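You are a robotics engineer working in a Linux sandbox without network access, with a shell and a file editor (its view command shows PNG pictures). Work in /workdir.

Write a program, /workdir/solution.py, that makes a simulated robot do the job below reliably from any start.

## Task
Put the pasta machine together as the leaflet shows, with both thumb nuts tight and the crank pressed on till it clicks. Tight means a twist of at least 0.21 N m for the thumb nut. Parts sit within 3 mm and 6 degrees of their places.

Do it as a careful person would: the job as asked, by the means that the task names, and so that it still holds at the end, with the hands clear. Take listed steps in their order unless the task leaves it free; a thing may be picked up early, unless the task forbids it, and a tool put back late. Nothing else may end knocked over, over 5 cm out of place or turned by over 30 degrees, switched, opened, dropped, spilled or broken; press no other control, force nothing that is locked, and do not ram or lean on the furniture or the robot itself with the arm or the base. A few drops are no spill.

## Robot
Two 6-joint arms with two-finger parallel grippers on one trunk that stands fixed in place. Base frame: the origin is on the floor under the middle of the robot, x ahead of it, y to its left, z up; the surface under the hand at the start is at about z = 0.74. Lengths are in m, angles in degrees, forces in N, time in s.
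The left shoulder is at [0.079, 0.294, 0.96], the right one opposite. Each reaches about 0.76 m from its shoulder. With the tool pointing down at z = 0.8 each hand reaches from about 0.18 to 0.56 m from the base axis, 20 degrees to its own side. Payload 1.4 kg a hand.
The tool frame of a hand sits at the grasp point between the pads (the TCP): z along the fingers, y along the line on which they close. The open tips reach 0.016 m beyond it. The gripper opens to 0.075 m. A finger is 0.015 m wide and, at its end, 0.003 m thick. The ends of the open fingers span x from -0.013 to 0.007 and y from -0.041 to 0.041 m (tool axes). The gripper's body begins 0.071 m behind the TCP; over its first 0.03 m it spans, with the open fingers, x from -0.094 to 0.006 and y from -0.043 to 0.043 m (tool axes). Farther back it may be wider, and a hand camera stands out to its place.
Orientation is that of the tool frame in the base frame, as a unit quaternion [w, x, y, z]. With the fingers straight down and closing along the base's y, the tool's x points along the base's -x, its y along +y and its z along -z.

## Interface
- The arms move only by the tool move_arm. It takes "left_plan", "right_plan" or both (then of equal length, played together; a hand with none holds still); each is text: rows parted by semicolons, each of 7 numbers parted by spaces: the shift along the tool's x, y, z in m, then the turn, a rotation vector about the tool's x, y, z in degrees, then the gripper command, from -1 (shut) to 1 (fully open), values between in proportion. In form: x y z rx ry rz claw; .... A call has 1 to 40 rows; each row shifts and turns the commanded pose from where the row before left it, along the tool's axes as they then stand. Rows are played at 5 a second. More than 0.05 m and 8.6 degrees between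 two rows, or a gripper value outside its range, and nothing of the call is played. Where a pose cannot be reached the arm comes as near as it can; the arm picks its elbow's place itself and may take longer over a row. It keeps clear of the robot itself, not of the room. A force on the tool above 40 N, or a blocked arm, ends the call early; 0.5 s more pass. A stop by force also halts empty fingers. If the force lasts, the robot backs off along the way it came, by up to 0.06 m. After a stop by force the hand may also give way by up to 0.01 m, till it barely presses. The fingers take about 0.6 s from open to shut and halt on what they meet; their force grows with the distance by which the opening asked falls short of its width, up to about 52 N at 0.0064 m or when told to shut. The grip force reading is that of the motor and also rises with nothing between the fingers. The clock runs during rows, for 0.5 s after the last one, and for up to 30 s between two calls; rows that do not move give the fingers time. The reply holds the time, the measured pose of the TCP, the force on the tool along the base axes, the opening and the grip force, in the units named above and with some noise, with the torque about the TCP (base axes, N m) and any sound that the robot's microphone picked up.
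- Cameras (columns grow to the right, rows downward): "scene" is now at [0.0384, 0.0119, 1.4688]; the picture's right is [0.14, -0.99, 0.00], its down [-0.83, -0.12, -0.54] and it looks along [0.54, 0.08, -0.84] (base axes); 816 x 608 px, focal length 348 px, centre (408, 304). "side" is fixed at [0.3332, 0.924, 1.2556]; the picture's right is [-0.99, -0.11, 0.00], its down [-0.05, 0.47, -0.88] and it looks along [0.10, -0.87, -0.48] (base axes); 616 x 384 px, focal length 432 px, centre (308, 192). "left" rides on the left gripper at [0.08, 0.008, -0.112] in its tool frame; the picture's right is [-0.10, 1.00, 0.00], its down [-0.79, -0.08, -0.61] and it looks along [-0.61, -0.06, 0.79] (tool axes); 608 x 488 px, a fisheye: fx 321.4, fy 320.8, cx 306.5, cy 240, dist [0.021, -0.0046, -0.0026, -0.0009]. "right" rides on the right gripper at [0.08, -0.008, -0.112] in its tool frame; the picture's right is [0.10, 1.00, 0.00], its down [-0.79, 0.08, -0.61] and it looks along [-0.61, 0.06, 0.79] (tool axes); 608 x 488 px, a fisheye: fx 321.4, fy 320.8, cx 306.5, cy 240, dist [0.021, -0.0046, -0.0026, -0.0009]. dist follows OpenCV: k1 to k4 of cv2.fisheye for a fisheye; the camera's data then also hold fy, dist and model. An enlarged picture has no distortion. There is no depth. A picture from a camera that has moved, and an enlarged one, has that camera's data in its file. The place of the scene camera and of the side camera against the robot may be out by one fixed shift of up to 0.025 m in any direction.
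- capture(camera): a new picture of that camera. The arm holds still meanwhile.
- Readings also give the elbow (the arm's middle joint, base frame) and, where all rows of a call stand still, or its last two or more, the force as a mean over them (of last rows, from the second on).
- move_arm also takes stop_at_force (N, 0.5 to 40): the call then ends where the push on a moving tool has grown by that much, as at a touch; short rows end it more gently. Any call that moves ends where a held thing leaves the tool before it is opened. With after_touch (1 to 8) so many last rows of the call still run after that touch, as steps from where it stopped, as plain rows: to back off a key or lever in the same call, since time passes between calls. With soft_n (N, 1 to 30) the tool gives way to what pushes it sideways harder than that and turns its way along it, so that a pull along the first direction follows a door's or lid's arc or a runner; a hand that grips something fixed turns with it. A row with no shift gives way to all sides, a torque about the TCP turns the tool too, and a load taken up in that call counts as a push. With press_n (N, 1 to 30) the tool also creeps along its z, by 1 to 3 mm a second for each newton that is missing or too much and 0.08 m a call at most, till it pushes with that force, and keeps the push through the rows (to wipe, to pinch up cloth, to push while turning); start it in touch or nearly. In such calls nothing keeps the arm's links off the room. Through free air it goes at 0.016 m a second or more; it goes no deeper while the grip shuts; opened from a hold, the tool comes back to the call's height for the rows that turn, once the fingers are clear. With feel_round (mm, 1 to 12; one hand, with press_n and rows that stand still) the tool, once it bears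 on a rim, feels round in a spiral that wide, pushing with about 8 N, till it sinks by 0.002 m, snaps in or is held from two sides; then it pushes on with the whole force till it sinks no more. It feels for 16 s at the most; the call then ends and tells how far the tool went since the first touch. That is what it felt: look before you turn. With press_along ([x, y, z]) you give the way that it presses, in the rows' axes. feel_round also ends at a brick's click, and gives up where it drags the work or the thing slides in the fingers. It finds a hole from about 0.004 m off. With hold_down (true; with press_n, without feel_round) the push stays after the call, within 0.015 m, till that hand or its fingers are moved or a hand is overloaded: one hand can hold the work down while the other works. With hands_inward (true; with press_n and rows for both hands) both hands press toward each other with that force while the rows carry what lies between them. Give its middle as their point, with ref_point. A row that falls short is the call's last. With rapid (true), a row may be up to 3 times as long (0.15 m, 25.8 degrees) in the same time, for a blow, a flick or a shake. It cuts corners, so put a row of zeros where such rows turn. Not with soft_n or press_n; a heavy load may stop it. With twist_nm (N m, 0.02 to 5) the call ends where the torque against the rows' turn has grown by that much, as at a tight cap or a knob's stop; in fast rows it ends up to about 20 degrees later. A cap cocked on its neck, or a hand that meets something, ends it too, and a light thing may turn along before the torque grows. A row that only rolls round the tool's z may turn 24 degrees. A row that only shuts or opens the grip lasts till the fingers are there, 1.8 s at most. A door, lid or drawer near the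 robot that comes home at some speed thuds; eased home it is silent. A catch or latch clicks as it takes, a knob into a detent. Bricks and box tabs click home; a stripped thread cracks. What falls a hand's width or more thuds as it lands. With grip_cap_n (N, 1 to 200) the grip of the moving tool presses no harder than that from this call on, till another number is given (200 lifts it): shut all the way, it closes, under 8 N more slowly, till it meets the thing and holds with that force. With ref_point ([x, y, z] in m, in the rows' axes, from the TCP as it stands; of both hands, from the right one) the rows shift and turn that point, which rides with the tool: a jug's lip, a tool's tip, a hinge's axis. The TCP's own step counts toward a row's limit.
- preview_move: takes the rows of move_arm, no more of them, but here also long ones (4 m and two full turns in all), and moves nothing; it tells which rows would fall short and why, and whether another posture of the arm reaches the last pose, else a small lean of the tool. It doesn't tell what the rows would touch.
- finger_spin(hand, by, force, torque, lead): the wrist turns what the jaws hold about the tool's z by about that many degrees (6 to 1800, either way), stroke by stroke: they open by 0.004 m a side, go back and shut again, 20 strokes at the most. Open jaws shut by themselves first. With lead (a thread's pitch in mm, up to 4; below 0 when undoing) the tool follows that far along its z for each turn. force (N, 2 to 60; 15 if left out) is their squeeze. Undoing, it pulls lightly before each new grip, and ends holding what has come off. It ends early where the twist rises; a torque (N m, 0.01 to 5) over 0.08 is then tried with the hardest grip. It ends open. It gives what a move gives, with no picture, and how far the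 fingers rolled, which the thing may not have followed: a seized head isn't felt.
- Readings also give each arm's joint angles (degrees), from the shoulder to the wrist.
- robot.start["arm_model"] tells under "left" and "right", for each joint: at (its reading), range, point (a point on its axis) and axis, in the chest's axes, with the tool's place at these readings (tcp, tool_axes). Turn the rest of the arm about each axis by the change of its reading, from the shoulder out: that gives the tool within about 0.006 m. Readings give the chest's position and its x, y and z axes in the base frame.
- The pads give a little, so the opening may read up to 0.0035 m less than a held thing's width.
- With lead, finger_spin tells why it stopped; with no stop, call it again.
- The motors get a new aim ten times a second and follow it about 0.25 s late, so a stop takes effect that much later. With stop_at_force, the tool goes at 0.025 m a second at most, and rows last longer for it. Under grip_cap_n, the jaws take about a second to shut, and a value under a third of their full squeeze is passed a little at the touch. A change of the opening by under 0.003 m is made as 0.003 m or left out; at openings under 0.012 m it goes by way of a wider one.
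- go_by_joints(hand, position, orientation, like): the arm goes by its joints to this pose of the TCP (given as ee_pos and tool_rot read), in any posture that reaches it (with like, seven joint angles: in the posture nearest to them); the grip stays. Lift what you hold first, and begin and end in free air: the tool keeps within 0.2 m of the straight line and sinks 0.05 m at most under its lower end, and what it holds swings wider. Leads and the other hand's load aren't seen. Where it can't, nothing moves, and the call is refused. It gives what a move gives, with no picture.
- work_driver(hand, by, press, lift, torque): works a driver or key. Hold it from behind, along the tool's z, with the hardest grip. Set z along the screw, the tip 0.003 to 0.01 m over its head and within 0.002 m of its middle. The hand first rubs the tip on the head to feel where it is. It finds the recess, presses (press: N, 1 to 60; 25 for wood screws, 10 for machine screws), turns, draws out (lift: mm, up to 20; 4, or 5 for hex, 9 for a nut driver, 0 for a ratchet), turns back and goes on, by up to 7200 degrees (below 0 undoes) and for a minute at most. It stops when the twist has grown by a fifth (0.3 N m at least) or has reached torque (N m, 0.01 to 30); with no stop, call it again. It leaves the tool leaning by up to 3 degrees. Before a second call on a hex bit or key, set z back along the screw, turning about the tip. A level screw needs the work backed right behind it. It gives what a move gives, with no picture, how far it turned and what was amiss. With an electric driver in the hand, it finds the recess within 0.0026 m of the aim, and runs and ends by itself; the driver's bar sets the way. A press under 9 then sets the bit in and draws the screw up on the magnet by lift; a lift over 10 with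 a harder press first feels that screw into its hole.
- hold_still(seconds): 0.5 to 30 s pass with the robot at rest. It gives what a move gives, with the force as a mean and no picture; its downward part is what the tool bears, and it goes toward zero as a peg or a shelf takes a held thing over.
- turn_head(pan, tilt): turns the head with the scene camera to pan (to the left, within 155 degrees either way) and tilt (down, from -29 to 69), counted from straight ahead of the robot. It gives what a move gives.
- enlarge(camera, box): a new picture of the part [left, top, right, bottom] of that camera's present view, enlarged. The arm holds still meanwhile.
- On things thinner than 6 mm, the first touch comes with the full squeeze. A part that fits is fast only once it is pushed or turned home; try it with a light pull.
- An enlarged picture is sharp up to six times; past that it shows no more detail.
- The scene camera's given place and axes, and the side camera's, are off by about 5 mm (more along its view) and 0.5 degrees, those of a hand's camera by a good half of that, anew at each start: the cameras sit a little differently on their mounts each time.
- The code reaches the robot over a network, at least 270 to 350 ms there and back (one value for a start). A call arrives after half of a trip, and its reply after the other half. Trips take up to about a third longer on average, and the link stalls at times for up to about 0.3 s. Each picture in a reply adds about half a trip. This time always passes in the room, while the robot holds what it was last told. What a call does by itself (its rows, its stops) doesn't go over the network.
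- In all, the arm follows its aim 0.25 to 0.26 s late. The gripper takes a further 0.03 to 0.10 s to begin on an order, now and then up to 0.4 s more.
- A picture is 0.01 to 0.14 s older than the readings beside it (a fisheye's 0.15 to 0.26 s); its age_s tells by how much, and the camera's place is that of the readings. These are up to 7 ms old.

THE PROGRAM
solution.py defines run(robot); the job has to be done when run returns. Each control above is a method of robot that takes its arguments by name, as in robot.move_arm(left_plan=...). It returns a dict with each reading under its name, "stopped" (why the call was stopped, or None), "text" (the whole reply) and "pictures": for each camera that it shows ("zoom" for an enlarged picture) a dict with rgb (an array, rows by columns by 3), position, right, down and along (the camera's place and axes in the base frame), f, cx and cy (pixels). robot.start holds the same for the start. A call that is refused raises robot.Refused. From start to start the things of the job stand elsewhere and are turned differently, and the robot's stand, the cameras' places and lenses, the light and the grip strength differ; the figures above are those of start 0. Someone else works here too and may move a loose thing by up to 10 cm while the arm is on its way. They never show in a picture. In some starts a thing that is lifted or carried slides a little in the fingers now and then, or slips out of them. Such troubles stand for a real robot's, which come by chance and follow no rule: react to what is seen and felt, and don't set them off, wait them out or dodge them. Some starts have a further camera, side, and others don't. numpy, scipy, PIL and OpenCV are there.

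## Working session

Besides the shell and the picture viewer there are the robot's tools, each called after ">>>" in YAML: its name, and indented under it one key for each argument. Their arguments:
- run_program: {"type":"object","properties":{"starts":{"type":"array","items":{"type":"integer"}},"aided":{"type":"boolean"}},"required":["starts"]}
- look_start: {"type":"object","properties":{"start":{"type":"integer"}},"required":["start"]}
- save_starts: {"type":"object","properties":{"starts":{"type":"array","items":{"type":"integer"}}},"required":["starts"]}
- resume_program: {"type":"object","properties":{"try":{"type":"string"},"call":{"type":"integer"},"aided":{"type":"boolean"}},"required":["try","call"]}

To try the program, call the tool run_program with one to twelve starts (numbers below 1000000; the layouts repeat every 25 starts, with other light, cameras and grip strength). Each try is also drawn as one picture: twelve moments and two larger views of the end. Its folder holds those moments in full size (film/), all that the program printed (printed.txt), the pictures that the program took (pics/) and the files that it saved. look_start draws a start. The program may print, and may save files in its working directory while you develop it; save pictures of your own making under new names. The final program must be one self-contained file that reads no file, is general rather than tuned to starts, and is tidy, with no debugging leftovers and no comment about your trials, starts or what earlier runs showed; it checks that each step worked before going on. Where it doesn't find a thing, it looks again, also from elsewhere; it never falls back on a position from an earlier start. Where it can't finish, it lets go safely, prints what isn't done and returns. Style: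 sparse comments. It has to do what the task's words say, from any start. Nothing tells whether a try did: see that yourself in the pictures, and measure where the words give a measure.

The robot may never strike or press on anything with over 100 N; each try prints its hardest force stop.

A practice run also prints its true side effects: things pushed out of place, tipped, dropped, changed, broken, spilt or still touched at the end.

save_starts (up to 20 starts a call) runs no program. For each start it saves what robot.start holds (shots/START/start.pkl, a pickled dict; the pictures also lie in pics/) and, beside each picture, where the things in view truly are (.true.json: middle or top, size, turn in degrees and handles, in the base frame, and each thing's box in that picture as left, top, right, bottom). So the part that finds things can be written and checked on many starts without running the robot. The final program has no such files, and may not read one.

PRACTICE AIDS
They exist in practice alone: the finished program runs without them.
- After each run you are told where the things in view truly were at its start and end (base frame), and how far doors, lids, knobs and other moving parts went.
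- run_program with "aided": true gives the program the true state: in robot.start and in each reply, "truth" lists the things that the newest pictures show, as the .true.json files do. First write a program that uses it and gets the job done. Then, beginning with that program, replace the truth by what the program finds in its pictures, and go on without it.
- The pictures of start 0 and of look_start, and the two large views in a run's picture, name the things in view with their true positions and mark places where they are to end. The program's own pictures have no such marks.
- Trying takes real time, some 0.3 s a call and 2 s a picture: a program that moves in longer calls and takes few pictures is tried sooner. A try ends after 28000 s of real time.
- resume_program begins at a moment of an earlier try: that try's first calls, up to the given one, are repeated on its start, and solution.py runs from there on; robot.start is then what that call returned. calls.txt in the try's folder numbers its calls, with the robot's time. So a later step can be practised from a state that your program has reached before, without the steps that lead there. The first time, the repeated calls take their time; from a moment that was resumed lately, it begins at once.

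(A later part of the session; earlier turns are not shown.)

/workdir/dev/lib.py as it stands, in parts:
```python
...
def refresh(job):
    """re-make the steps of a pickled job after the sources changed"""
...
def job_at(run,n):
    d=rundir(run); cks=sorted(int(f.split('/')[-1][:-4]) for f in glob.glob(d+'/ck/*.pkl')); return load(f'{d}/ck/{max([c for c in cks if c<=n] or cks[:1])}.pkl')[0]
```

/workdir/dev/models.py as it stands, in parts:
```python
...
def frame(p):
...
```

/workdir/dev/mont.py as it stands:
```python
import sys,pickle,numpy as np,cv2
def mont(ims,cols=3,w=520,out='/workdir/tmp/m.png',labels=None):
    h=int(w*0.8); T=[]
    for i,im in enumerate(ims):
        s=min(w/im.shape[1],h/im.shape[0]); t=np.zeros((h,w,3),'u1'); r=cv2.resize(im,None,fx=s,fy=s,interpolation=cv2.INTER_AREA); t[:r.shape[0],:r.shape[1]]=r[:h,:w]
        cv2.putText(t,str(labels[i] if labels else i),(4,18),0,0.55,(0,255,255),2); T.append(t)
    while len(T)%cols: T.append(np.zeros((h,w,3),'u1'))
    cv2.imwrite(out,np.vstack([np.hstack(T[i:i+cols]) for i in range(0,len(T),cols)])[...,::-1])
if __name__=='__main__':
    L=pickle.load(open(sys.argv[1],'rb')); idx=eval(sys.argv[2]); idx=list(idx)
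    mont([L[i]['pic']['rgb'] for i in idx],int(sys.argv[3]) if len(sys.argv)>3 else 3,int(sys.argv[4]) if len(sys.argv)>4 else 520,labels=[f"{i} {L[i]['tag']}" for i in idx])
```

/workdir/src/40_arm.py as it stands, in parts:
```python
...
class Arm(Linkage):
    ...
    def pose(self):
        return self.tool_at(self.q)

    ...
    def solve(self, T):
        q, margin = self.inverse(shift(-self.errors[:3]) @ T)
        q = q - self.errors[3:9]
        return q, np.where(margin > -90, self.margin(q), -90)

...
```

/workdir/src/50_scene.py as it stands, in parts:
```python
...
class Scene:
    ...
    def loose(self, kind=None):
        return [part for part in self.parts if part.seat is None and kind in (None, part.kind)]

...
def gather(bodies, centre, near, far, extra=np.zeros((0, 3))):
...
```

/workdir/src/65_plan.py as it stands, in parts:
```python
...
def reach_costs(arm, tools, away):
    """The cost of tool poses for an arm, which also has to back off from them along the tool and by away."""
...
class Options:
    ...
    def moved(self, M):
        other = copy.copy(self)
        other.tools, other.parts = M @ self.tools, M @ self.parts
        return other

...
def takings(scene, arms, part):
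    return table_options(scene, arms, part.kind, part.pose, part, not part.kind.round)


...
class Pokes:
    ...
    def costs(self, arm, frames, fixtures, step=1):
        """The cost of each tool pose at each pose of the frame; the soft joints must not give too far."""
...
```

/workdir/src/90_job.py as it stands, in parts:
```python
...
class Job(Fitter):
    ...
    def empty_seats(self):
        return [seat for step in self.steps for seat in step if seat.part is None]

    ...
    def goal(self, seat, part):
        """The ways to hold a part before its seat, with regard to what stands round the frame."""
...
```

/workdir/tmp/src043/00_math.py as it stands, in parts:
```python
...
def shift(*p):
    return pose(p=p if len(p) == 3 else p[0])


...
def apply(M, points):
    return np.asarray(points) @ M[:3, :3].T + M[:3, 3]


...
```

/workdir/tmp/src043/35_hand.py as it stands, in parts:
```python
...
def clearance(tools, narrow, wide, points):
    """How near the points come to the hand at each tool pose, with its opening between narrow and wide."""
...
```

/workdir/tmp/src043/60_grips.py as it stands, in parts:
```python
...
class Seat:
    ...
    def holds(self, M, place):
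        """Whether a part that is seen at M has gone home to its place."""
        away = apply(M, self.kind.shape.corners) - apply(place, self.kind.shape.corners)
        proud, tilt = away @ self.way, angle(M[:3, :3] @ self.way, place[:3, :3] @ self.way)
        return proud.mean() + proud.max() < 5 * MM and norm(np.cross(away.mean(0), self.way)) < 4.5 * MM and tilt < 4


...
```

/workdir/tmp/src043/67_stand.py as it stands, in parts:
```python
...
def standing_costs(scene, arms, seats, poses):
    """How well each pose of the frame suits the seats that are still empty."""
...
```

```bash
cd /workdir; grep -n " stand \|MARK pulled\|located" runs/044_start105/log.txt | cut -c1-160 | head -20
cat > /tmp/a.py <<'E'
from lib import *
job=job_at('044_start105',911); refresh(job); sc=job.scene
seat=[s for s in job.empty_seats() if s.kind.name=='feed table'][0]; part=sc.loose(seat.kind)[0]
st=takings(sc,job.arms,part); g=job.goal(seat,part)
print(st.holds.min(1),g.holds.min(1), len(seat.options.costs))
o=seat.options.moved(sc.frame); away=sc.frame[:3,:3]@seat.run_up
points = gather(sc.fixtures, apply(sc.frame, seat.pose[:3, 3]), 0, 0.27, sc.cloth)
room = np.minimum(*(clearance(shift(k * away) @ o.tools, o.widths, o.widths, points) for k in (0, 1)))
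for i in range(len(o.costs)):
    m=[float(a.solve(o.tools[i])[1]) for a in job.arms]
    if max(m)>0: print(o.index[i],round(o.costs[i],1),round(room[i]*1e3),np.round(m),[np.round(reach_costs(a,o.tools[i][None],away),1) for a in job.arms],o.tools[i,:3,2].round(2),o.tools[i,:3,0].round(2))
print(sc.fixtures[1][1], len(sc.failures))
print(standing_costs(sc,job.arms,[seat],sc.frame[None]))
E
./py /tmp/a.py
```

```text
42:59 stand [476.37] 94.15 4.43 [0.43 0.07] -90.30
51:75 SEE located [448.80 67.80] -98.95
52:75 MARK pulled t=174 real=389 cpu=88
53:75 stand [88.66] 88.66 0 [0.45 0.07] -98.95
367:395 stand [79.19] 68.64 9.35 [0.42 0.07] 95.99
374:410 SEE located [470.50 74.52] -57.37
375:410 MARK pulled t=838 real=1565 cpu=292
376:410 stand [96.21] 73.55 7.97 [0.41 0.07] 92.63
382:426 SEE located [469.92 72.81] -56.47
383:426 MARK pulled t=872 real=1610 cpu=298
384:426 stand [96.60] 68.63 8.33 [0.41 0.07] 93.53
390:440 SEE located [469.40 72.16] -55.95
391:440 MARK pulled t=903 real=1651 cpu=304
392:440 stand [96.32] 68.46 8.61 [0.41 0.07] 94.05
398:454 SEE located [468.85 70.84] -55.22
399:454 MARK pulled t=935 real=1696 cpu=309
400:454 stand [96.80] 67.21 9.06 [0.41 0.07] 94.78
405:466 SEE located [468.15 69.49] -54.23
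406:466 MARK pulled t=964 real=1741 cpu=315
407:466 stand [96.99] 67.22 9.87 [0.41 0.07] 95.77
[inf  0.] [1.2292    inf] 20
18 1.0 64 [ 15. -90.] [array([0.3]), array([inf])] [ 0.16 -0.21 -0.97] [-0.58  0.77 -0.26]
19 1.3 64 [ 15. -90.] [array([0.4]), array([inf])] [ 0.16 -0.21 -0.97] [-0.58  0.77 -0.26]
30 1.2 51 [ 25. -90.] [array([0.]), array([inf])] [ 0.3  -0.4  -0.87] [-0.52  0.69 -0.5 ]
31 1.7 51 [ 25. -90.] [array([0.]), array([inf])] [ 0.3  -0.4  -0.87] [-0.52  0.69 -0.5 ]
32 1.1 58 [  9. -90.] [array([2.8]), array([inf])] [ 0.16 -0.21 -0.97] [-0.58  0.77 -0.26]
33 0.7 58 [  9. -90.] [array([2.8]), array([inf])] [ 0.16 -0.21 -0.97] [-0.58  0.77 -0.26]
44 1.2 51 [ 21. -90.] [array([0.]), array([inf])] [ 0.3  -0.4  -0.87] [-0.52  0.69 -0.5 ]
45 1.7 51 [ 22. -90.] [array([0.]), array([inf])] [ 0.3  -0.4  -0.87] [-0.52  0.69 -0.5 ]
56 3.5 51 [ 30. -90.] [array([0.]), array([inf])] [ 0.42 -0.57 -0.71] [-0.42  0.57 -0.71]
57 3.6 51 [ 30. -90.] [array([0.]), array([inf])] [ 0.42 -0.57 -0.71] [-0.42  0.57 -0.71]
[[ 0.8543  0.1545  0.4962  0.7798]
 [-0.1383  0.9879 -0.0695  0.0494]
 [-0.501  -0.0093  0.8654  0.7399]
 [ 0.      0.      0.      1.    ]] 8
[23.226]
```

```bash
cd /workdir; ls; wc -l src/*.py
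```

```text
data
dev
pics
py
runs
shots
solution.py
src
start0
tmp
   102 src/00_math.py
   196 src/10_shape.py
   117 src/15_parts.py
   286 src/20_vision.py
   227 src/25_search.py
    71 src/30_kin.py
    70 src/35_hand.py
   226 src/40_arm.py
   257 src/50_scene.py
    92 src/60_grips.py
   284 src/65_plan.py
   130 src/67_stand.py
   229 src/70_moves.py
   302 src/75_hands.py
   353 src/80_fit.py
   172 src/90_job.py
  3114 total
```

```bash
cd /workdir; cat src/90_job.py
```

```text
# ---------------------------------------------------------------- the job

class Job(Fitter):
    def __init__(self, robot):
        super().__init__(robot)
        self.steps, self.surveyed, self.placed, self.recovered = rated_steps(), False, False, 0
        self.gears = [seat for seat in itertools.chain(*self.steps) if seat.kind.name == "gear"]

    def open_seats(self):
        return [[seat for seat in step if not seat.fast] for step in self.steps if not all(seat.fast for seat in step)]

    def empty_seats(self):
        return [seat for step in self.steps for seat in step if seat.part is None]

    def place_frame(self):
        """Slides the frame to where the hands can best reach the seats that are still empty."""
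        for _ in range(6):
            slides = Slides(self.scene, self.arms)
            leg = next(slides.legs(slides.best(self.empty_seats())), None)
            if leg is None:
                break
            self.pull(*leg)
            mark(self, "pulled")  #dev
        self.placed = True

    def goal(self, seat, part):
        """The ways to hold a part before its seat, with regard to what stands round the frame."""
        scene = self.scene
        options, away = seat.options.moved(scene.frame), scene.frame[:3, :3] @ seat.run_up
        around = [*scene.fixtures, *(other.body for other in scene.loose() if other is not part)]
        points = gather(around, apply(scene.frame, seat.pose[:3, 3]), 0, 0.27, scene.cloth)
        room = np.minimum(*(clearance(shift(k * away) @ options.tools, options.widths, options.widths, points) for k in (0, 1)))
        options.costs = options.costs + room_costs(room, 8 * MM) + scene.shunned(options.tools)
        if seat.kind.name != "crank":
            return options.rate(self.arms, away)
        points = scene.points(apply(scene.frame, seat.pose[:3, 3]), part)
        free = [[lowered(arm, options.tools, options.parts, tilt, 1, points)[1] for tilt in TILTS] for arm in self.arms]
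        return options.rate(self.arms, away, 5 * ~np.any(free, 1))

    def carry(self, part, start, leg, seat=None, goal=None):
        arm, tool = self.arms[leg.hold[0]], start.tools[start.best(leg.hold)]
        try:
            self.take(arm, part, leg.hold[1], tool)
            mark(self, "taken")  #dev
            onward = leg.depot or goal
            option = onward.best(leg.hold)
            tool = onward.tools[option]
            self.lay(arm, onward.parts[option]) if leg.depot else self.mount(arm, seat, option)
        except Trouble:
            self.scene.failures.append(tool)
            raise
        mark(self, "laid" if leg.depot else seat.label)  #dev

    def advance(self, seats):
        """Takes the part that has the least choice of these seats, and fits it or lays it down on its way there."""
        scene, plans = self.scene, []
        for part in scene.loose():
            goals = [(seat, self.goal(seat, part)) for seat in seats if seat.kind is part.kind]
            if goals:
                start = takings(scene, self.arms, part)
                costs = np.array([(start.holds + goal.holds).min() for _, goal in goals])
                choice = -1 if scene.on_machine(*part.body) else min(np.sum(costs < RELAY + 3), 3)
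                plans.append(((choice, costs.min()), part, start, goals))
        plans.sort(key=lambda plan: plan[0])
        for _, part, start, goals in plans:
            leg = first_leg(scene, self.arms, part, start.holds, np.min([goal.holds for _, goal in goals], 0))
            if np.isfinite(leg.cost):
                seat, goal = min(goals, key=lambda entry: entry[1].holds[leg.hold])
                note("plan", seat.label, part.middle, leg.cost, leg.hold, leg.depot is not None)  #dev
                return self.carry(part, start, leg, seat, goal)
        for _, part, _, _ in plans:
            if not part.checked:
                return self.examine(part)
        for _, part, start, _ in plans:
            if not np.isfinite(start.holds.min()) and self.free(part):
                return
        unseen = [seat.kind for seat in seats if not scene.loose(seat.kind)]
        if unseen:
            return self.hunt(unseen[0])
        self.placed = False
        for _, part, _, _ in plans:
            part.checked = False
        raise Trouble(f"no way to fit the {seats[0].label}")

    def free(self, part):
        """Lays another part aside that keeps the hands from this one, or else drags this one within their reach."""
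        scene = self.scene
        for other in sorted(scene.loose(), key=lambda other: norm(other.middle - part.middle))[1:5]:
            without = copy.copy(scene)
            without.parts = [p for p in scene.parts if p is not other]
            if np.isfinite(takings(without, self.arms, part).holds.min()):
                start = takings(scene, self.arms, other)
                goal = np.min([self.goal(seat, other).holds for seat in self.empty_seats() if seat.kind is other.kind], 0)
                leg = leg_aside(scene, self.arms, other, start.holds, goal, [part.middle])
                note("aside", other.kind.name, leg.cost, leg.hold)  #dev
                if np.isfinite(leg.cost):
                    self.carry(other, start, leg)
                    return True
        raking = best_rake(scene, self.arms, part)
        if raking:
            self.rake(*raking)
        return bool(raking)

    def recover(self, kind):
        """Makes sure where a dropped part has gone, so that nothing else is fitted on top of it."""
        scene, self.recovered = self.scene, len(self.scene.dropped)
        for part in scene.loose(kind):
            try:
                if not part.checked and (part.merit < 0.35 or scene.on_machine(*part.body)):
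                    self.examine(part)
            except Trouble:
                scene.parts.remove(part)
        if sum(part.kind is kind for part in scene.parts) < PARTS[kind.name]:
            self.hunt(kind)

    def proceed(self):
        """Does the next thing that the state of the job asks for."""
        seats = self.open_seats()[0]
        slack = [seat for seat in seats if seat.part]
        for arm in self.arms:
            if arm.load:
                return self.put_back(arm)
        if not self.surveyed:
            self.survey()
            self.surveyed = True
        for arm in self.arms:
            if not arm.calibrated:
                self.calibrate(arm)
                mark(self, "calibrated")  #dev
        if self.recovered < len(self.scene.dropped):
            self.recover(self.scene.dropped[-1])
        elif not self.placed:
            self.place_frame()
        elif self.gears and any(seat.kind.name == "guard" for seat in seats):
            self.nudge(self.gears.pop())
        elif not slack:
            self.advance(seats)
        elif slack[0].kind.name == "nut":
            self.tighten(slack[0])
            mark(self, "tightened")  #dev
        else:
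            self.press(slack[0])

    def assemble(self):
        setbacks, left = 0, None
        while self.open_seats() and setbacks < 12:
            try:
                self.proceed()
            except Exception as trouble:
                print(f"Setback: {trouble}.")
                note("SETBACK", trouble if isinstance(trouble, Trouble) else __import__("traceback").format_exc())  #dev
                setbacks, self.surveyed = setbacks + (4 if isinstance(trouble, Lost) else 1), False
            if left != sum(map(len, self.open_seats())):
                setbacks, left = 0, sum(map(len, self.open_seats()))

    def retire(self):
        """Lays down what is held and takes the hands away."""
        for arm in self.arms:
            for action in (self.put_back, self.put_back, self.set_down, self.park):
                try:
                    if arm.load or action == self.park:
                        action(arm)
                except Exception as trouble:
                    print(f"Setback: {trouble}.")


def run(robot):
    job = Job(robot)
    job.assemble()
    job.retire()
    undone = [seat.label for seat in itertools.chain(*job.open_seats())]
    print("Not done: " + ", ".join(undone) + "." if undone else "The pasta machine is assembled.")
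```

```bash
cd /workdir; cat src/65_plan.py src/67_stand.py
```

```text
# ---------------------------------------------------------------- choosing grips

RELAY, STAND_OFF, LIFT, RAKING = 8.0, 0.06, 0.035, 6.0
TILTS = (15, 0, 30, -15, 45, -30)


def lean_of(tools):
    return np.degrees(np.arccos(np.clip(-tools[..., 2, 2], -1, 1)))


def reach_costs(arm, tools, away):
    """The cost of tool poses for an arm, which also has to back off from them along the tool and by away."""
    margins, moved = arm.solve(tools)[1], tools.copy()
    moved[..., :3, 3] += away
    for others in (moved, tools @ shift(-0.7 * STAND_OFF * Z)):
        ok = margins > 2
        margins[ok] = np.minimum(margins[ok], arm.solve(others[ok])[1])
    return np.where(margins > 2, 4 * (1 - ramp(margins, 2, 16)) ** 2, np.inf)


def room_costs(room, least):
    return np.where(room > least, 2.5 * (1 - ramp(room, least, least + 5 * MM)) ** 2, np.inf)


class Options:
    """Ways to hold a part at one pose: tool poses, each with its grip's number and a cost."""

    def __init__(self, kind, M, turns, askew=False):
        self.grips, variants, extras = GRIPS[kind.name], [], []
        square = M @ turns[:, None] @ self.grips.tools @ shift(0.01 * Z)
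        for tilt, yaw in itertools.product((0, -10, 10), (0, -12, 12, -24, 24)) if askew else [(0, 0)]:
            tools = square @ turn(X, tilt)
            tools[..., :3, :3] = turn(Z, yaw)[:3, :3] @ tools[..., :3, :3]
            variants.append(tools @ shift(-0.01 * Z))
            extras.append((tilt / 7) ** 2 + (yaw / 10) ** 2)
        tools = np.array(variants)
        variant, turned, index = np.indices(tools.shape[:3])
        costs = self.grips.costs[index] + (lean_of(tools) / 40) ** 2 + np.array(extras)[variant]
        keep = lean_of(tools) < 63
        self.tools, self.index, self.costs, self.parts = tools[keep], index[keep], costs[keep], (M @ turns)[turned[keep]]

    @property
    def widths(self):
        return self.grips.widths[self.index]

    def add(self, costs):
        self.costs = self.costs + costs
        return self.only(np.isfinite(self.costs))

    def only(self, keep):
        self.tools, self.index, self.costs, self.parts = (a[keep] for a in (self.tools, self.index, self.costs, self.parts))
        return self

    def over(self, floor, shape):
        """Raises the fingers clear of a floor, and keeps the ways in which both still bite on the part."""
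        points = extremes(self.tools, self.widths + TAKE_GAP)
        heights = points[..., 2] - floor(points)
        rise = np.maximum(2.5 * MM - heights[:, :8].min(1), 0)
        self.tools[:, 2, 3] += rise
        pads = np.array([(0, side, z * MM, 1) for side in SIDES for z in (13.5, 10, 6)])[None].repeat(len(rise), 0)
        pads[..., 1] *= self.widths[:, None] / 2 - 3 * MM
        pads = pads @ (np.linalg.inv(self.parts) @ self.tools).transpose(0, 2, 1)
        bite = shape.distance(pads[..., :3].reshape(-1, 3)).reshape(-1, 2, 3).min(2).max(1) < 0.3 * MM
        costs = (rise / (2.5 * MM)) ** 2 + room_costs(heights[:, 8:].min(1), 4 * MM)
        return self.add(np.where(bite & (rise < 6 * MM), costs, np.inf))

    def moved(self, M):
        other = copy.copy(self)
        other.tools, other.parts = M @ self.tools, M @ self.parts
        return other

    def rate(self, arms, away, extra=0):
        self.rated = np.array([self.costs + reach_costs(arm, self.tools, away) for arm in arms]) + extra
        self.holds = np.full((len(arms), len(self.grips.costs)), np.inf)
        for hold, rated in zip(self.holds, self.rated):
            np.minimum.at(hold, self.index, rated)
        return self

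    def best(self, hold):
        return int(np.argmin(np.where(self.index == hold[1], self.rated[hold[0]], np.inf)))


def table_options(scene, arms, kind, M, without, askew=False):
    """Ways to take a part that lies at M, or to lay it there."""
    under = scene.gap_under(kind, M)
    options = Options(kind, M, kind.turns, askew).over(lambda points: scene.floor(points) + under, kind.shape)
    options.only(np.any([arm.solve(options.tools)[1] > 2 for arm in arms], 0))
    points = scene.points(apply(M, kind.shape.middle), without)
    for away, back, extra, least in ((0, 0, 0, 1.5), (0, 1, 1, 4), (0, 0.6, 0, 3), (0.35, 0, 0, 1.5), (1, 0, 0, 1.5)):
        tools = shift(away * LIFT * Z) @ options.tools @ shift(-back * STAND_OFF * Z)
        room = clearance(tools, options.widths, np.minimum(options.widths + TAKE_GAP + extra, FULL_GAP), points)
        options.add(np.minimum(room_costs(room, least * MM) / (1 + 3 * bool(away or back)), 3 if away else np.inf))
    return options.add(scene.shunned(options.tools)).rate(arms, LIFT * Z)


def takings(scene, arms, part):
    return table_options(scene, arms, part.kind, part.pose, part, not part.kind.round)


def points_round(bodies, place):
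    """Points on bodies that are given in the frame's axes."""
    return gather([(shape, shift(TABLE_Z * Z) @ M) for shape, M in bodies], place + TABLE_Z * Z, 0.075, 0.27) - TABLE_Z * Z


def seat_options(seat, bodies):
    """Ways to hold a part in its seat among the bodies that are there already, all in the frame's axes."""
    options = Options(seat.kind, seat.pose, seat.turns).over(lambda points: 0, seat.kind.shape)
    options.only(np.abs(options.tools[:, 2, 1]) < 0.55)
    if seat.kind.name == "nut":
        options.add((lean_of(options.tools) / 20) ** 2)
    points = points_round(bodies, seat.pose[:3, 3])
    for away, back in ((0, 0), (seat.entry + 0.014, 0), (0.5 * seat.entry, 0), (0, 0.02), (0, 0.04)):
        tools = shift(away * seat.way) @ options.tools @ shift(-back * Z)
        room = clearance(tools, options.widths, options.widths + FREE_GAP * (not away), points)
        options.add(room_costs(room, 0.5 * MM) / (1 + 5 * bool(away or back)))
    return options


def lowered(arm, tools, cranks, tilt, share, points):
    """Tool poses once the crank has gone a share of its way to hanging, with its handle slipping in the fingers so that
    the hand turns by that share of tilt only; and which of them are free."""
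    rolls, handle = np.degrees(np.arctan2(cranks[..., 2, 1], cranks[..., 2, 2])), shift(0, 0, -THROW * MM)
    grips = handle @ spin(0, (rolls - np.sign(rolls) * tilt) * share) @ inv(handle) @ np.linalg.inv(cranks) @ tools
    tools, skin = cranks @ spin(0, -rolls * share) @ grips, SHAPES["crank"].skin(2 * MM)
    free = (arm.solve(tools)[1] > 2) & (extremes(tools, 0.04)[..., 2].min(1) > MAT_Z + 2 * MM)
    free[free] = clearance(grips[free], 0.021, 0.04, skin[skin[:, 0] < 26 * MM]) > MM
    free[free] = clearance(tools[free], 0.021, 0.04, points) > 5 * MM
    return tools, free


class Pokes:
    """Tool poses, in the frame's axes, at which the finger tips push on a point (mm), or on either side of it."""

    def __init__(self, points, force, bodies, opening=0, steepest=45, lowest=0.02):
        self.force, self.opening, way, self.tools = force, opening, unit(force), np.zeros((0, 4, 4))
        leans, rolls = (range(15, 91, 15), (0, 180)) if opening else (range(0, steepest + 1, 15), range(0, 360, 30))
        turns = np.array([swing(Z, way) @ turn(Z, side) @ turn(Y, lean) @ turn(Z, roll) for lean in leans
                          for side in range(0, 360, 30 if lean else 360) for roll in rolls])
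        turns = turns[lean_of(turns) < (63 if opening else 180)]
        tips = TIP + np.clip(4 * way @ turns[:, :3, :3], -1, 1) * (6.5 * MM, 3 * MM, 0)
        for point in np.array(points) * MM:
            tools = shift(point) @ turns @ np.array([shift(-tip) for tip in tips])
            around = points_round(bodies, point)
            room = clearance(shift(-8 * MM * way) @ tools, opening, opening, around)
            free = (room > 5 * MM) & (extremes(tools, opening)[..., 2].min(1) > lowest)
            self.tools = np.vstack([self.tools, tools[free]])

    def costs(self, arm, frames, fixtures, step=1):
        """The cost of each tool pose at each pose of the frame; the soft joints must not give too far."""
        tools = frames[:, None] @ self.tools[::step]
        costs = reach_costs(arm, tools, np.zeros(3))
        reached = np.isfinite(costs)
        q = arm.solve(tools[reached])[0]
        give = arm.deflection(q, (frames[:, :3, :3] @ self.force)[np.nonzero(reached)[0]], TIP)
        travel = np.linalg.norm((arm.forward(q + give) - arm.forward(q))[:, :3, 3], axis=1)
        strain = np.maximum(np.abs(give).max(1, initial=0) / 14, travel / 0.095)
        costs[reached] += 3 * strain ** 3 + 9 * (arm.margin(q + give) < 1) + 40 * (1 - ramp(arm.room(q, fixtures), 0, 0.04)) ** 2
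        return costs + bool(self.opening) * (lean_of(tools) / 40) ** 2


class Depots:
    """Places to lay a part down on its way, to change the grip or the hand."""

    def __init__(self, scene, arms, part, avoid=()):
        kind, poses, holds, room = part.kind, [], [], scene.bare_room(part, avoid)
        grid = grid_over(scene.region, 0.012)
        grid = grid[room(grid) > 0.016]
        for R in kind.attitudes(15):
            M = lying(kind, R, np.zeros(2), lambda points: -kind.lift)
            options = Options(kind, M, kind.turns).add(unsteady(kind, R))
            rooms = np.minimum(room(grid[:, None] + apply(M, kind.shape.skin(10 * MM))[:, :2]).min(1), 0.03)
            for _ in range(16 if len(options.costs) else 0):
                if rooms.max(initial=0) < 6 * MM:
                    break
                xy = grid[rooms.argmax()]
                place = shift(*xy, scene.floor(xy))
                poses.append(place @ M)
                holds.append(options.moved(place).over(scene.floor, kind.shape).rate(arms, LIFT * Z).holds + 0.01 / rooms.max())
                rooms[np.linalg.norm(grid - xy, axis=1) < 0.065] = 0
        self.scene, self.arms, self.part, self.checked = scene, arms, part, {}
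        for other, M in scene.cradles:
            for N in (M, M @ turn(Z, 180)) if other.shape.girth == kind.shape.girth and not overlaps(
                    kind.shape, M, scene.bodies(part)) else ():
                self.checked[len(poses)] = table_options(scene, arms, kind, N, part)
                holds.append(self.checked[len(poses)].holds)
                poses.append(N)
        self.poses, self.holds = poses, np.reshape(holds, (len(poses), len(arms), len(GRIPS[kind.name].costs)))

    def check(self, i):
        """Rates a place anew, with regard to the things round it."""
        options = self.checked[i] = table_options(self.scene, self.arms, self.part.kind, self.poses[i], self.part)
        self.holds[i] = np.maximum(self.holds[i], options.holds + unsteady(self.part.kind, self.poses[i]))

    def spread(self, holds):
        """The costs of holds after each further lay-down."""
        stages = [holds]
        for _ in range(3 if self.poses else 0):
            stages.append(((stages[-1] + self.holds).min((1, 2))[:, None, None] + self.holds).min(0) + RELAY)
        return np.array(stages)


def unsteady(kind, R):
    """What a way to lie costs because the part may roll off or topple."""
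    if kind.round and angle(R[:3, :3] @ kind.axis, Z) % 179 > 1:
        return 12
    return 1.5 * (kind.name == "block" and R[2, 2] > 0.9) + 6 * (kind.name == "keeper" and abs(R[2, 1]) > 0.9)


Leg = namedtuple("Leg", "cost hold depot")


def first_leg(scene, arms, part, start, goal):
    """The cheapest way from the holds at the start to those at the goal: its first hold, and where that ends."""
    direct = start + goal
    if direct.min() < RELAY + 3 or not np.isfinite(start.min() + goal.min()):
        return Leg(direct.min(), np.unravel_index(direct.argmin(), direct.shape), None)
    depots = Depots(scene, arms, part)
    while True:
        stages = depots.spread(goal)
        totals = stages + start
        count, *hold = np.unravel_index(totals.argmin(), totals.shape)
        chain, held = [], tuple(hold)
        for stage in stages[:count][::-1] if np.isfinite(totals.min()) else ():
            onward = depots.holds + stage
            chain.append(int(np.argmin(onward.min((1, 2)) + depots.holds[:, held[0], held[1]])))
            held = np.unravel_index(onward[chain[-1]].argmin(), stage.shape)
        unchecked = set(chain) - set(depots.checked)
        if not unchecked:
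            return Leg(totals.min(), tuple(hold), depots.checked[chain[0]] if chain else None)
        for i in unchecked:
            depots.check(i)


def leg_aside(scene, arms, part, start, goal, avoid):
    """The cheapest way to lay a part down away from some places, if possible so that it can go on to its goal."""
    depots = Depots(scene, arms, part, avoid)
    while depots.poses:
        onward = np.minimum((depots.holds + depots.spread(goal).min(0)).min((1, 2)), 40)
        totals = depots.holds + start + onward[:, None, None]
        i, *hold = np.unravel_index(totals.argmin(), totals.shape)
        if i in depots.checked or not np.isfinite(totals.min()):
            return Leg(totals.min(), tuple(hold), depots.checked.get(i))
        depots.check(i)
    return Leg(np.inf, None, None)


def level_tops(part):
    """Points well inside the level faces that a part turns upward."""
    shape, eye = part.kind.shape, part.middle + 9 * Z
    xy = grid_over(apply(part.pose, shape.corners), shape.size / 14)
    rays = unit(np.c_[xy, np.full(len(xy), part.middle[2])] + 3.5 * MM * np.array([0 * X, X, -X, Y, -Y])[:, None] - eye)
    depths = np.minimum([trace([part.body], eye, group)[0] for group in rays], 20)
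    level = (np.ptp(depths, axis=0) < 2 * MM) & (depths[0] < 20)
    return eye + rays[0, level] * depths[0, level, None]


def best_rake(scene, arms, part):
    """The cheapest way to drag a part to where it can be taken: the arm, its tool pose and the stroke."""
    tops, best, table = level_tops(part), (np.inf, None), shift(TABLE_Z * Z)
    tops = tops[::len(tops) // 16 + 1]
    bodies = [(shape, inv(table) @ M) for shape, M in scene.bodies()]
    tools = table @ Pokes((tops - TABLE_Z * Z) / MM, -RAKING * Z, bodies, 0, 60, 0.012).tools
    costs = np.array([reach_costs(arm, tools, 0.02 * Z) + scene.shunned(tools) for arm in arms]) + (lean_of(tools) / 40) ** 2
    reached = np.isfinite(costs).any(0)
    tools, costs = tools[reached], costs[:, reached]
    skin, points = apply(part.pose, part.kind.shape.skin()), scene.points(part.middle, part, near=0.15)
    levers = (tools @ np.r_[TIP, 1])[:, :3] - part.middle
    for way in spin(2, np.arange(0, 360, 22.5))[:, :3, 0] if len(tools) else ():
        room = part.kind.shape.distance(apply(inv(part.pose), points)).min(initial=1)
        for step in range(1, 9):
            stroke = 0.01 * step * way
            M = shift(stroke) @ part.pose
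            if (part.kind.shape.distance(apply(inv(M), points)).min(initial=1) < min(room - 0.5 * MM, 3 * MM)
                    or (skin[:, 2] - scene.floor(skin + stroke)).min() < min((skin[:, 2] - scene.floor(skin)).min(), 0) - 3 * MM
                    or not within(scene.outline((0.04, 0.15), 0.15), part.middle + stroke)):
                break
            taking = table_options(scene, arms, part.kind, M, part, True).holds.min() if step in (1, 2, 3, 5, 8) else np.inf
            if taking + step / 3 < best[0]:
                ends = shift(stroke) @ tools
                totals = costs + [reach_costs(arm, ends, 0.02 * Z) for arm in arms] + taking + step / 3
                totals += room_costs(clearance(ends, 0, 0, points), 4 * MM) + 40 * np.linalg.norm(np.cross(levers, way)[:, 2:], axis=1)
                side, i = np.unravel_index(totals.argmin(), totals.shape)
                best = min(best, (totals.min(), (arms[side], part, tools[i], stroke)), key=lambda entry: entry[0])
    return best[1]
# ---------------------------------------------------------------- where the frame should stand

def rated_steps():
    """The leaflet's steps, each seat with the ways to hold its part when all parts before it are in."""
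    steps, bodies = leaflet_steps(), [(FRAME, UPRIGHT)]
    for step in steps:
        for seat in step:
            seat.options = seat_options(seat, bodies + [(s.kind.shape, s.pose) for s in step if s is not seat])
        bodies += [(seat.kind.shape, seat.pose) for seat in step]
    return steps


MACHINE = [(FRAME, UPRIGHT), *((seat.kind.shape, seat.pose) for step in leaflet_steps() for seat in step)]
PRESSES = Pokes([(124.3, SLOTS[1], LOW_AXLE)], -32 * X, MACHINE)
BRACES = Pokes([(x, y, 156) for x in PLATES for y in SLOTS], -22 * Z, MACHINE)
NUDGES = {seat.label: Pokes([seat.pose[:3, 3] / MM - 7 * X], 6 * X, MACHINE[:-3], 19 * MM)
          for step in leaflet_steps() for seat in step if seat.kind.name == "gear"}


def pressing_costs(arms, frames, fixtures):
    """For each pose of the frame and each arm, the cost of pressing the crank on while the other arm holds it down."""
    presses = np.array([PRESSES.costs(arm, frames, fixtures, len(PRESSES.tools) // 70).min(1) for arm in arms])
    braces = np.array([BRACES.costs(arm, frames, fixtures, len(BRACES.tools) // 40).min(1) for arm in arms])
    return np.minimum(presses, 60) + np.minimum(braces[::-1], 10)


def standing_costs(scene, arms, seats, poses):
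    """How well each pose of the frame suits the seats that are still empty."""
    total, parts = pressing_costs(arms, poses, scene.fixtures).min(0), scene.loose()
    bare = copy.copy(scene)
    bare.frame = None
    for part in parts:
        local = np.einsum("nji,nj->ni", poses[:, :3, :3], part.middle - poses[:, :3, 3])
        tall = Box((-57, 87), (-78, 85), (-9, 170), RED).distance(local)
        total += 12 * (1 - ramp(tall, 0.04, 0.11)) ** 2
    for seat in seats:
        part, options = next((p for p in parts if p.kind is seat.kind), None), seat.options
        supply = np.full((len(arms), len(options.grips.costs)), RELAY + (15 if seat.kind.round else 3))
        if part:
            parts.remove(part)
            supply = np.minimum(supply, takings(bare, arms, part).holds)
        best = np.full(len(poses), 100.0)
        for arm, offered in zip(arms, supply):
            costs = options.costs + offered[options.index]
            order = np.argsort(costs)
            unlike = np.unique(np.round(options.tools[order, :3, 0:3:2] * 4).reshape(-1, 6), axis=0, return_index=True)[1]
            few = order[np.sort(unlike)[:36]]
            tools, away = poses[:, None] @ options.tools[few], poses[:, None, :3, :3] @ seat.run_up
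            rated = costs[few] + reach_costs(arm, tools, away)
            reached = np.isfinite(rated)
            for (shape, M), (centre, radius) in itertools.product(scene.fixtures, BALLS):
                places = ((tools @ np.r_[centre, 1])[..., :3] + away)[reached]
                rated[reached] += room_costs(shape.distance(apply(inv(M), places)) - radius, 0.02)
            best = np.minimum(best, rated.min(1))
        total += best
    return total


class Slides:
    """A grid of poses for the frame on the table, and the cheapest way to slide it to each."""

    STEP, TURN, SIZE, HOME = 15 * MM, 15, (27, 17, 24), (20, 8, 0)
    HOLDS = np.array([G for x in PLATES for G, _, _ in grips_at((x, MID_Y, 113), X, 12, (0, -22, 22), {0: 0}, both=True)])

    def __init__(self, scene, arms):
        self.scene, self.arms = scene, arms
        cells = np.indices(self.SIZE).reshape(3, -1).T
        self.poses, n = self.pose_at(cells), len(cells)
        self.home = np.ravel_multi_index(self.HOME, self.SIZE)
        self.obstacles = self.outlines()
        self.room = self.room_at(self.poses)
        free = np.flatnonzero(self.room > min(6 * MM, self.room[self.home] - 2 * MM))
        tight = 4 * (1 - ramp(self.room, 0, 0.022)) ** 2
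        links = []
        fitted = points_round([(part.kind.shape, part.seat) for part in scene.fitted()], 0.11 * Z)
        for layer, (arm, G) in enumerate(itertools.product(arms, self.HOLDS), 1):
            costs = np.full(n, np.inf)
            if clearance(G[None], 0.012, 0.034, fitted)[0] > MM:
                costs[free] = reach_costs(arm, self.poses[free] @ G, LIFT * Z) / 8 + tight[free] + lean_of(G) / 300
            held = np.flatnonzero(np.isfinite(costs))
            links += [(held, layer * n + held, np.full(len(held), 2.0)), (layer * n + held, held, np.full(len(held), 0.01))]
            for move in np.vstack([np.eye(3), -np.eye(3)]).astype(int):
                onward = np.ravel_multi_index((cells[held] + move).T, self.SIZE, mode=("clip", "clip", "wrap"))
                ok = np.isfinite(costs[onward]) & (onward != held)
                links.append((layer * n + held[ok], layer * n + onward[ok], (0.06 + costs[onward[ok]]) * (1 + abs(move[2]))))
        sources, targets, costs = map(np.concatenate, zip(*links))
        graph = coo_matrix((costs, (sources, targets)), shape=[(layer + 1) * n] * 2).tocsr()
        costs, self.before = csgraph.dijkstra(graph, indices=self.home, return_predecessors=True)
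        self.costs, self.coarse = costs[:n], np.all((cells - self.HOME)[:, :2] % 2 == 0, axis=1)

    def pose_at(self, cells):
        steps = cells - np.array(self.HOME)
        poses = spin(2, steps[:, 2] * self.TURN) @ pose(self.scene.frame)
        poses[:, :3, 3] = self.scene.frame[:3, 3] + steps[:, :2] * self.STEP @ self.scene.bench[:3, :2].T
        return poses

    def outlines(self):
        scene, bench = self.scene, self.scene.bench
        near = min(apply(inv(bench) @ M, SHAPES["mat"].corners)[:, 0].min() for M in scene.mats) - 0.04
        edge = apply(bench, np.linspace((near, -1, 0), (near, 1, 0), 200))
        things = gather([*scene.fixtures, *(part.body for part in scene.loose())], scene.frame[:3, 3], 0, 0.55, scene.cloth)
        points = np.vstack([edge, things[things[:, 2] < TABLE_Z + 0.17],
                            *(apply(M, SHAPES["mat"].skin(10 * MM)) for M in scene.mats)])[:, :2]
        return points[np.unique(np.round(points / 0.008), axis=0, return_index=True)[1]]

    def room_at(self, poses):
        points = self.obstacles[np.all(np.abs(self.obstacles - poses[:, :2, 3].mean(0)) < 0.42, axis=1)]
        room = []
        for M in np.array_split(np.float32(poses), len(poses) // 200 + 1):
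            x, y = (M[:, :2, :2].transpose(0, 2, 1) @ (np.float32(points.T) - M[:, :2, 3:])).transpose(1, 0, 2)
            room.append(np.maximum(np.abs(x) - FRAME.hi[0], np.abs(y) - FRAME.hi[1]).min(1))
        return np.concatenate(room)

    def best(self, seats):
        cells = np.flatnonzero(np.isfinite(self.costs) & self.coarse)
        costs = standing_costs(self.scene, self.arms, seats, self.poses[cells]) + 0.6 * self.costs[cells]
        costs += 6 * (1 - ramp(self.room[cells], 0, 0.03))
        costs -= 4 * (cells == self.home)
        note("stand", costs[cells == self.home], costs.min(), self.costs[cells[costs.argmin()]], self.poses[cells[costs.argmin()]][:2, 3], heading(self.poses[cells[costs.argmin()]][:3, 0]))  #dev
        return cells[costs.argmin()]

    def legs(self, cell):
        """The way to a cell as pulls, each with an arm, its hold on the frame, and the frame's poses."""
        nodes, n = [cell], len(self.poses)
        while nodes[-1] != self.home:
            nodes.append(self.before[nodes[-1]])
        for layer, group in itertools.groupby(nodes[::-1], lambda node: node // n):
            if layer:
                arm, hold = divmod(layer - 1, len(self.HOLDS))
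                yield self.arms[arm], self.HOLDS[hold], self.poses[np.array(list(group)) % n]
```

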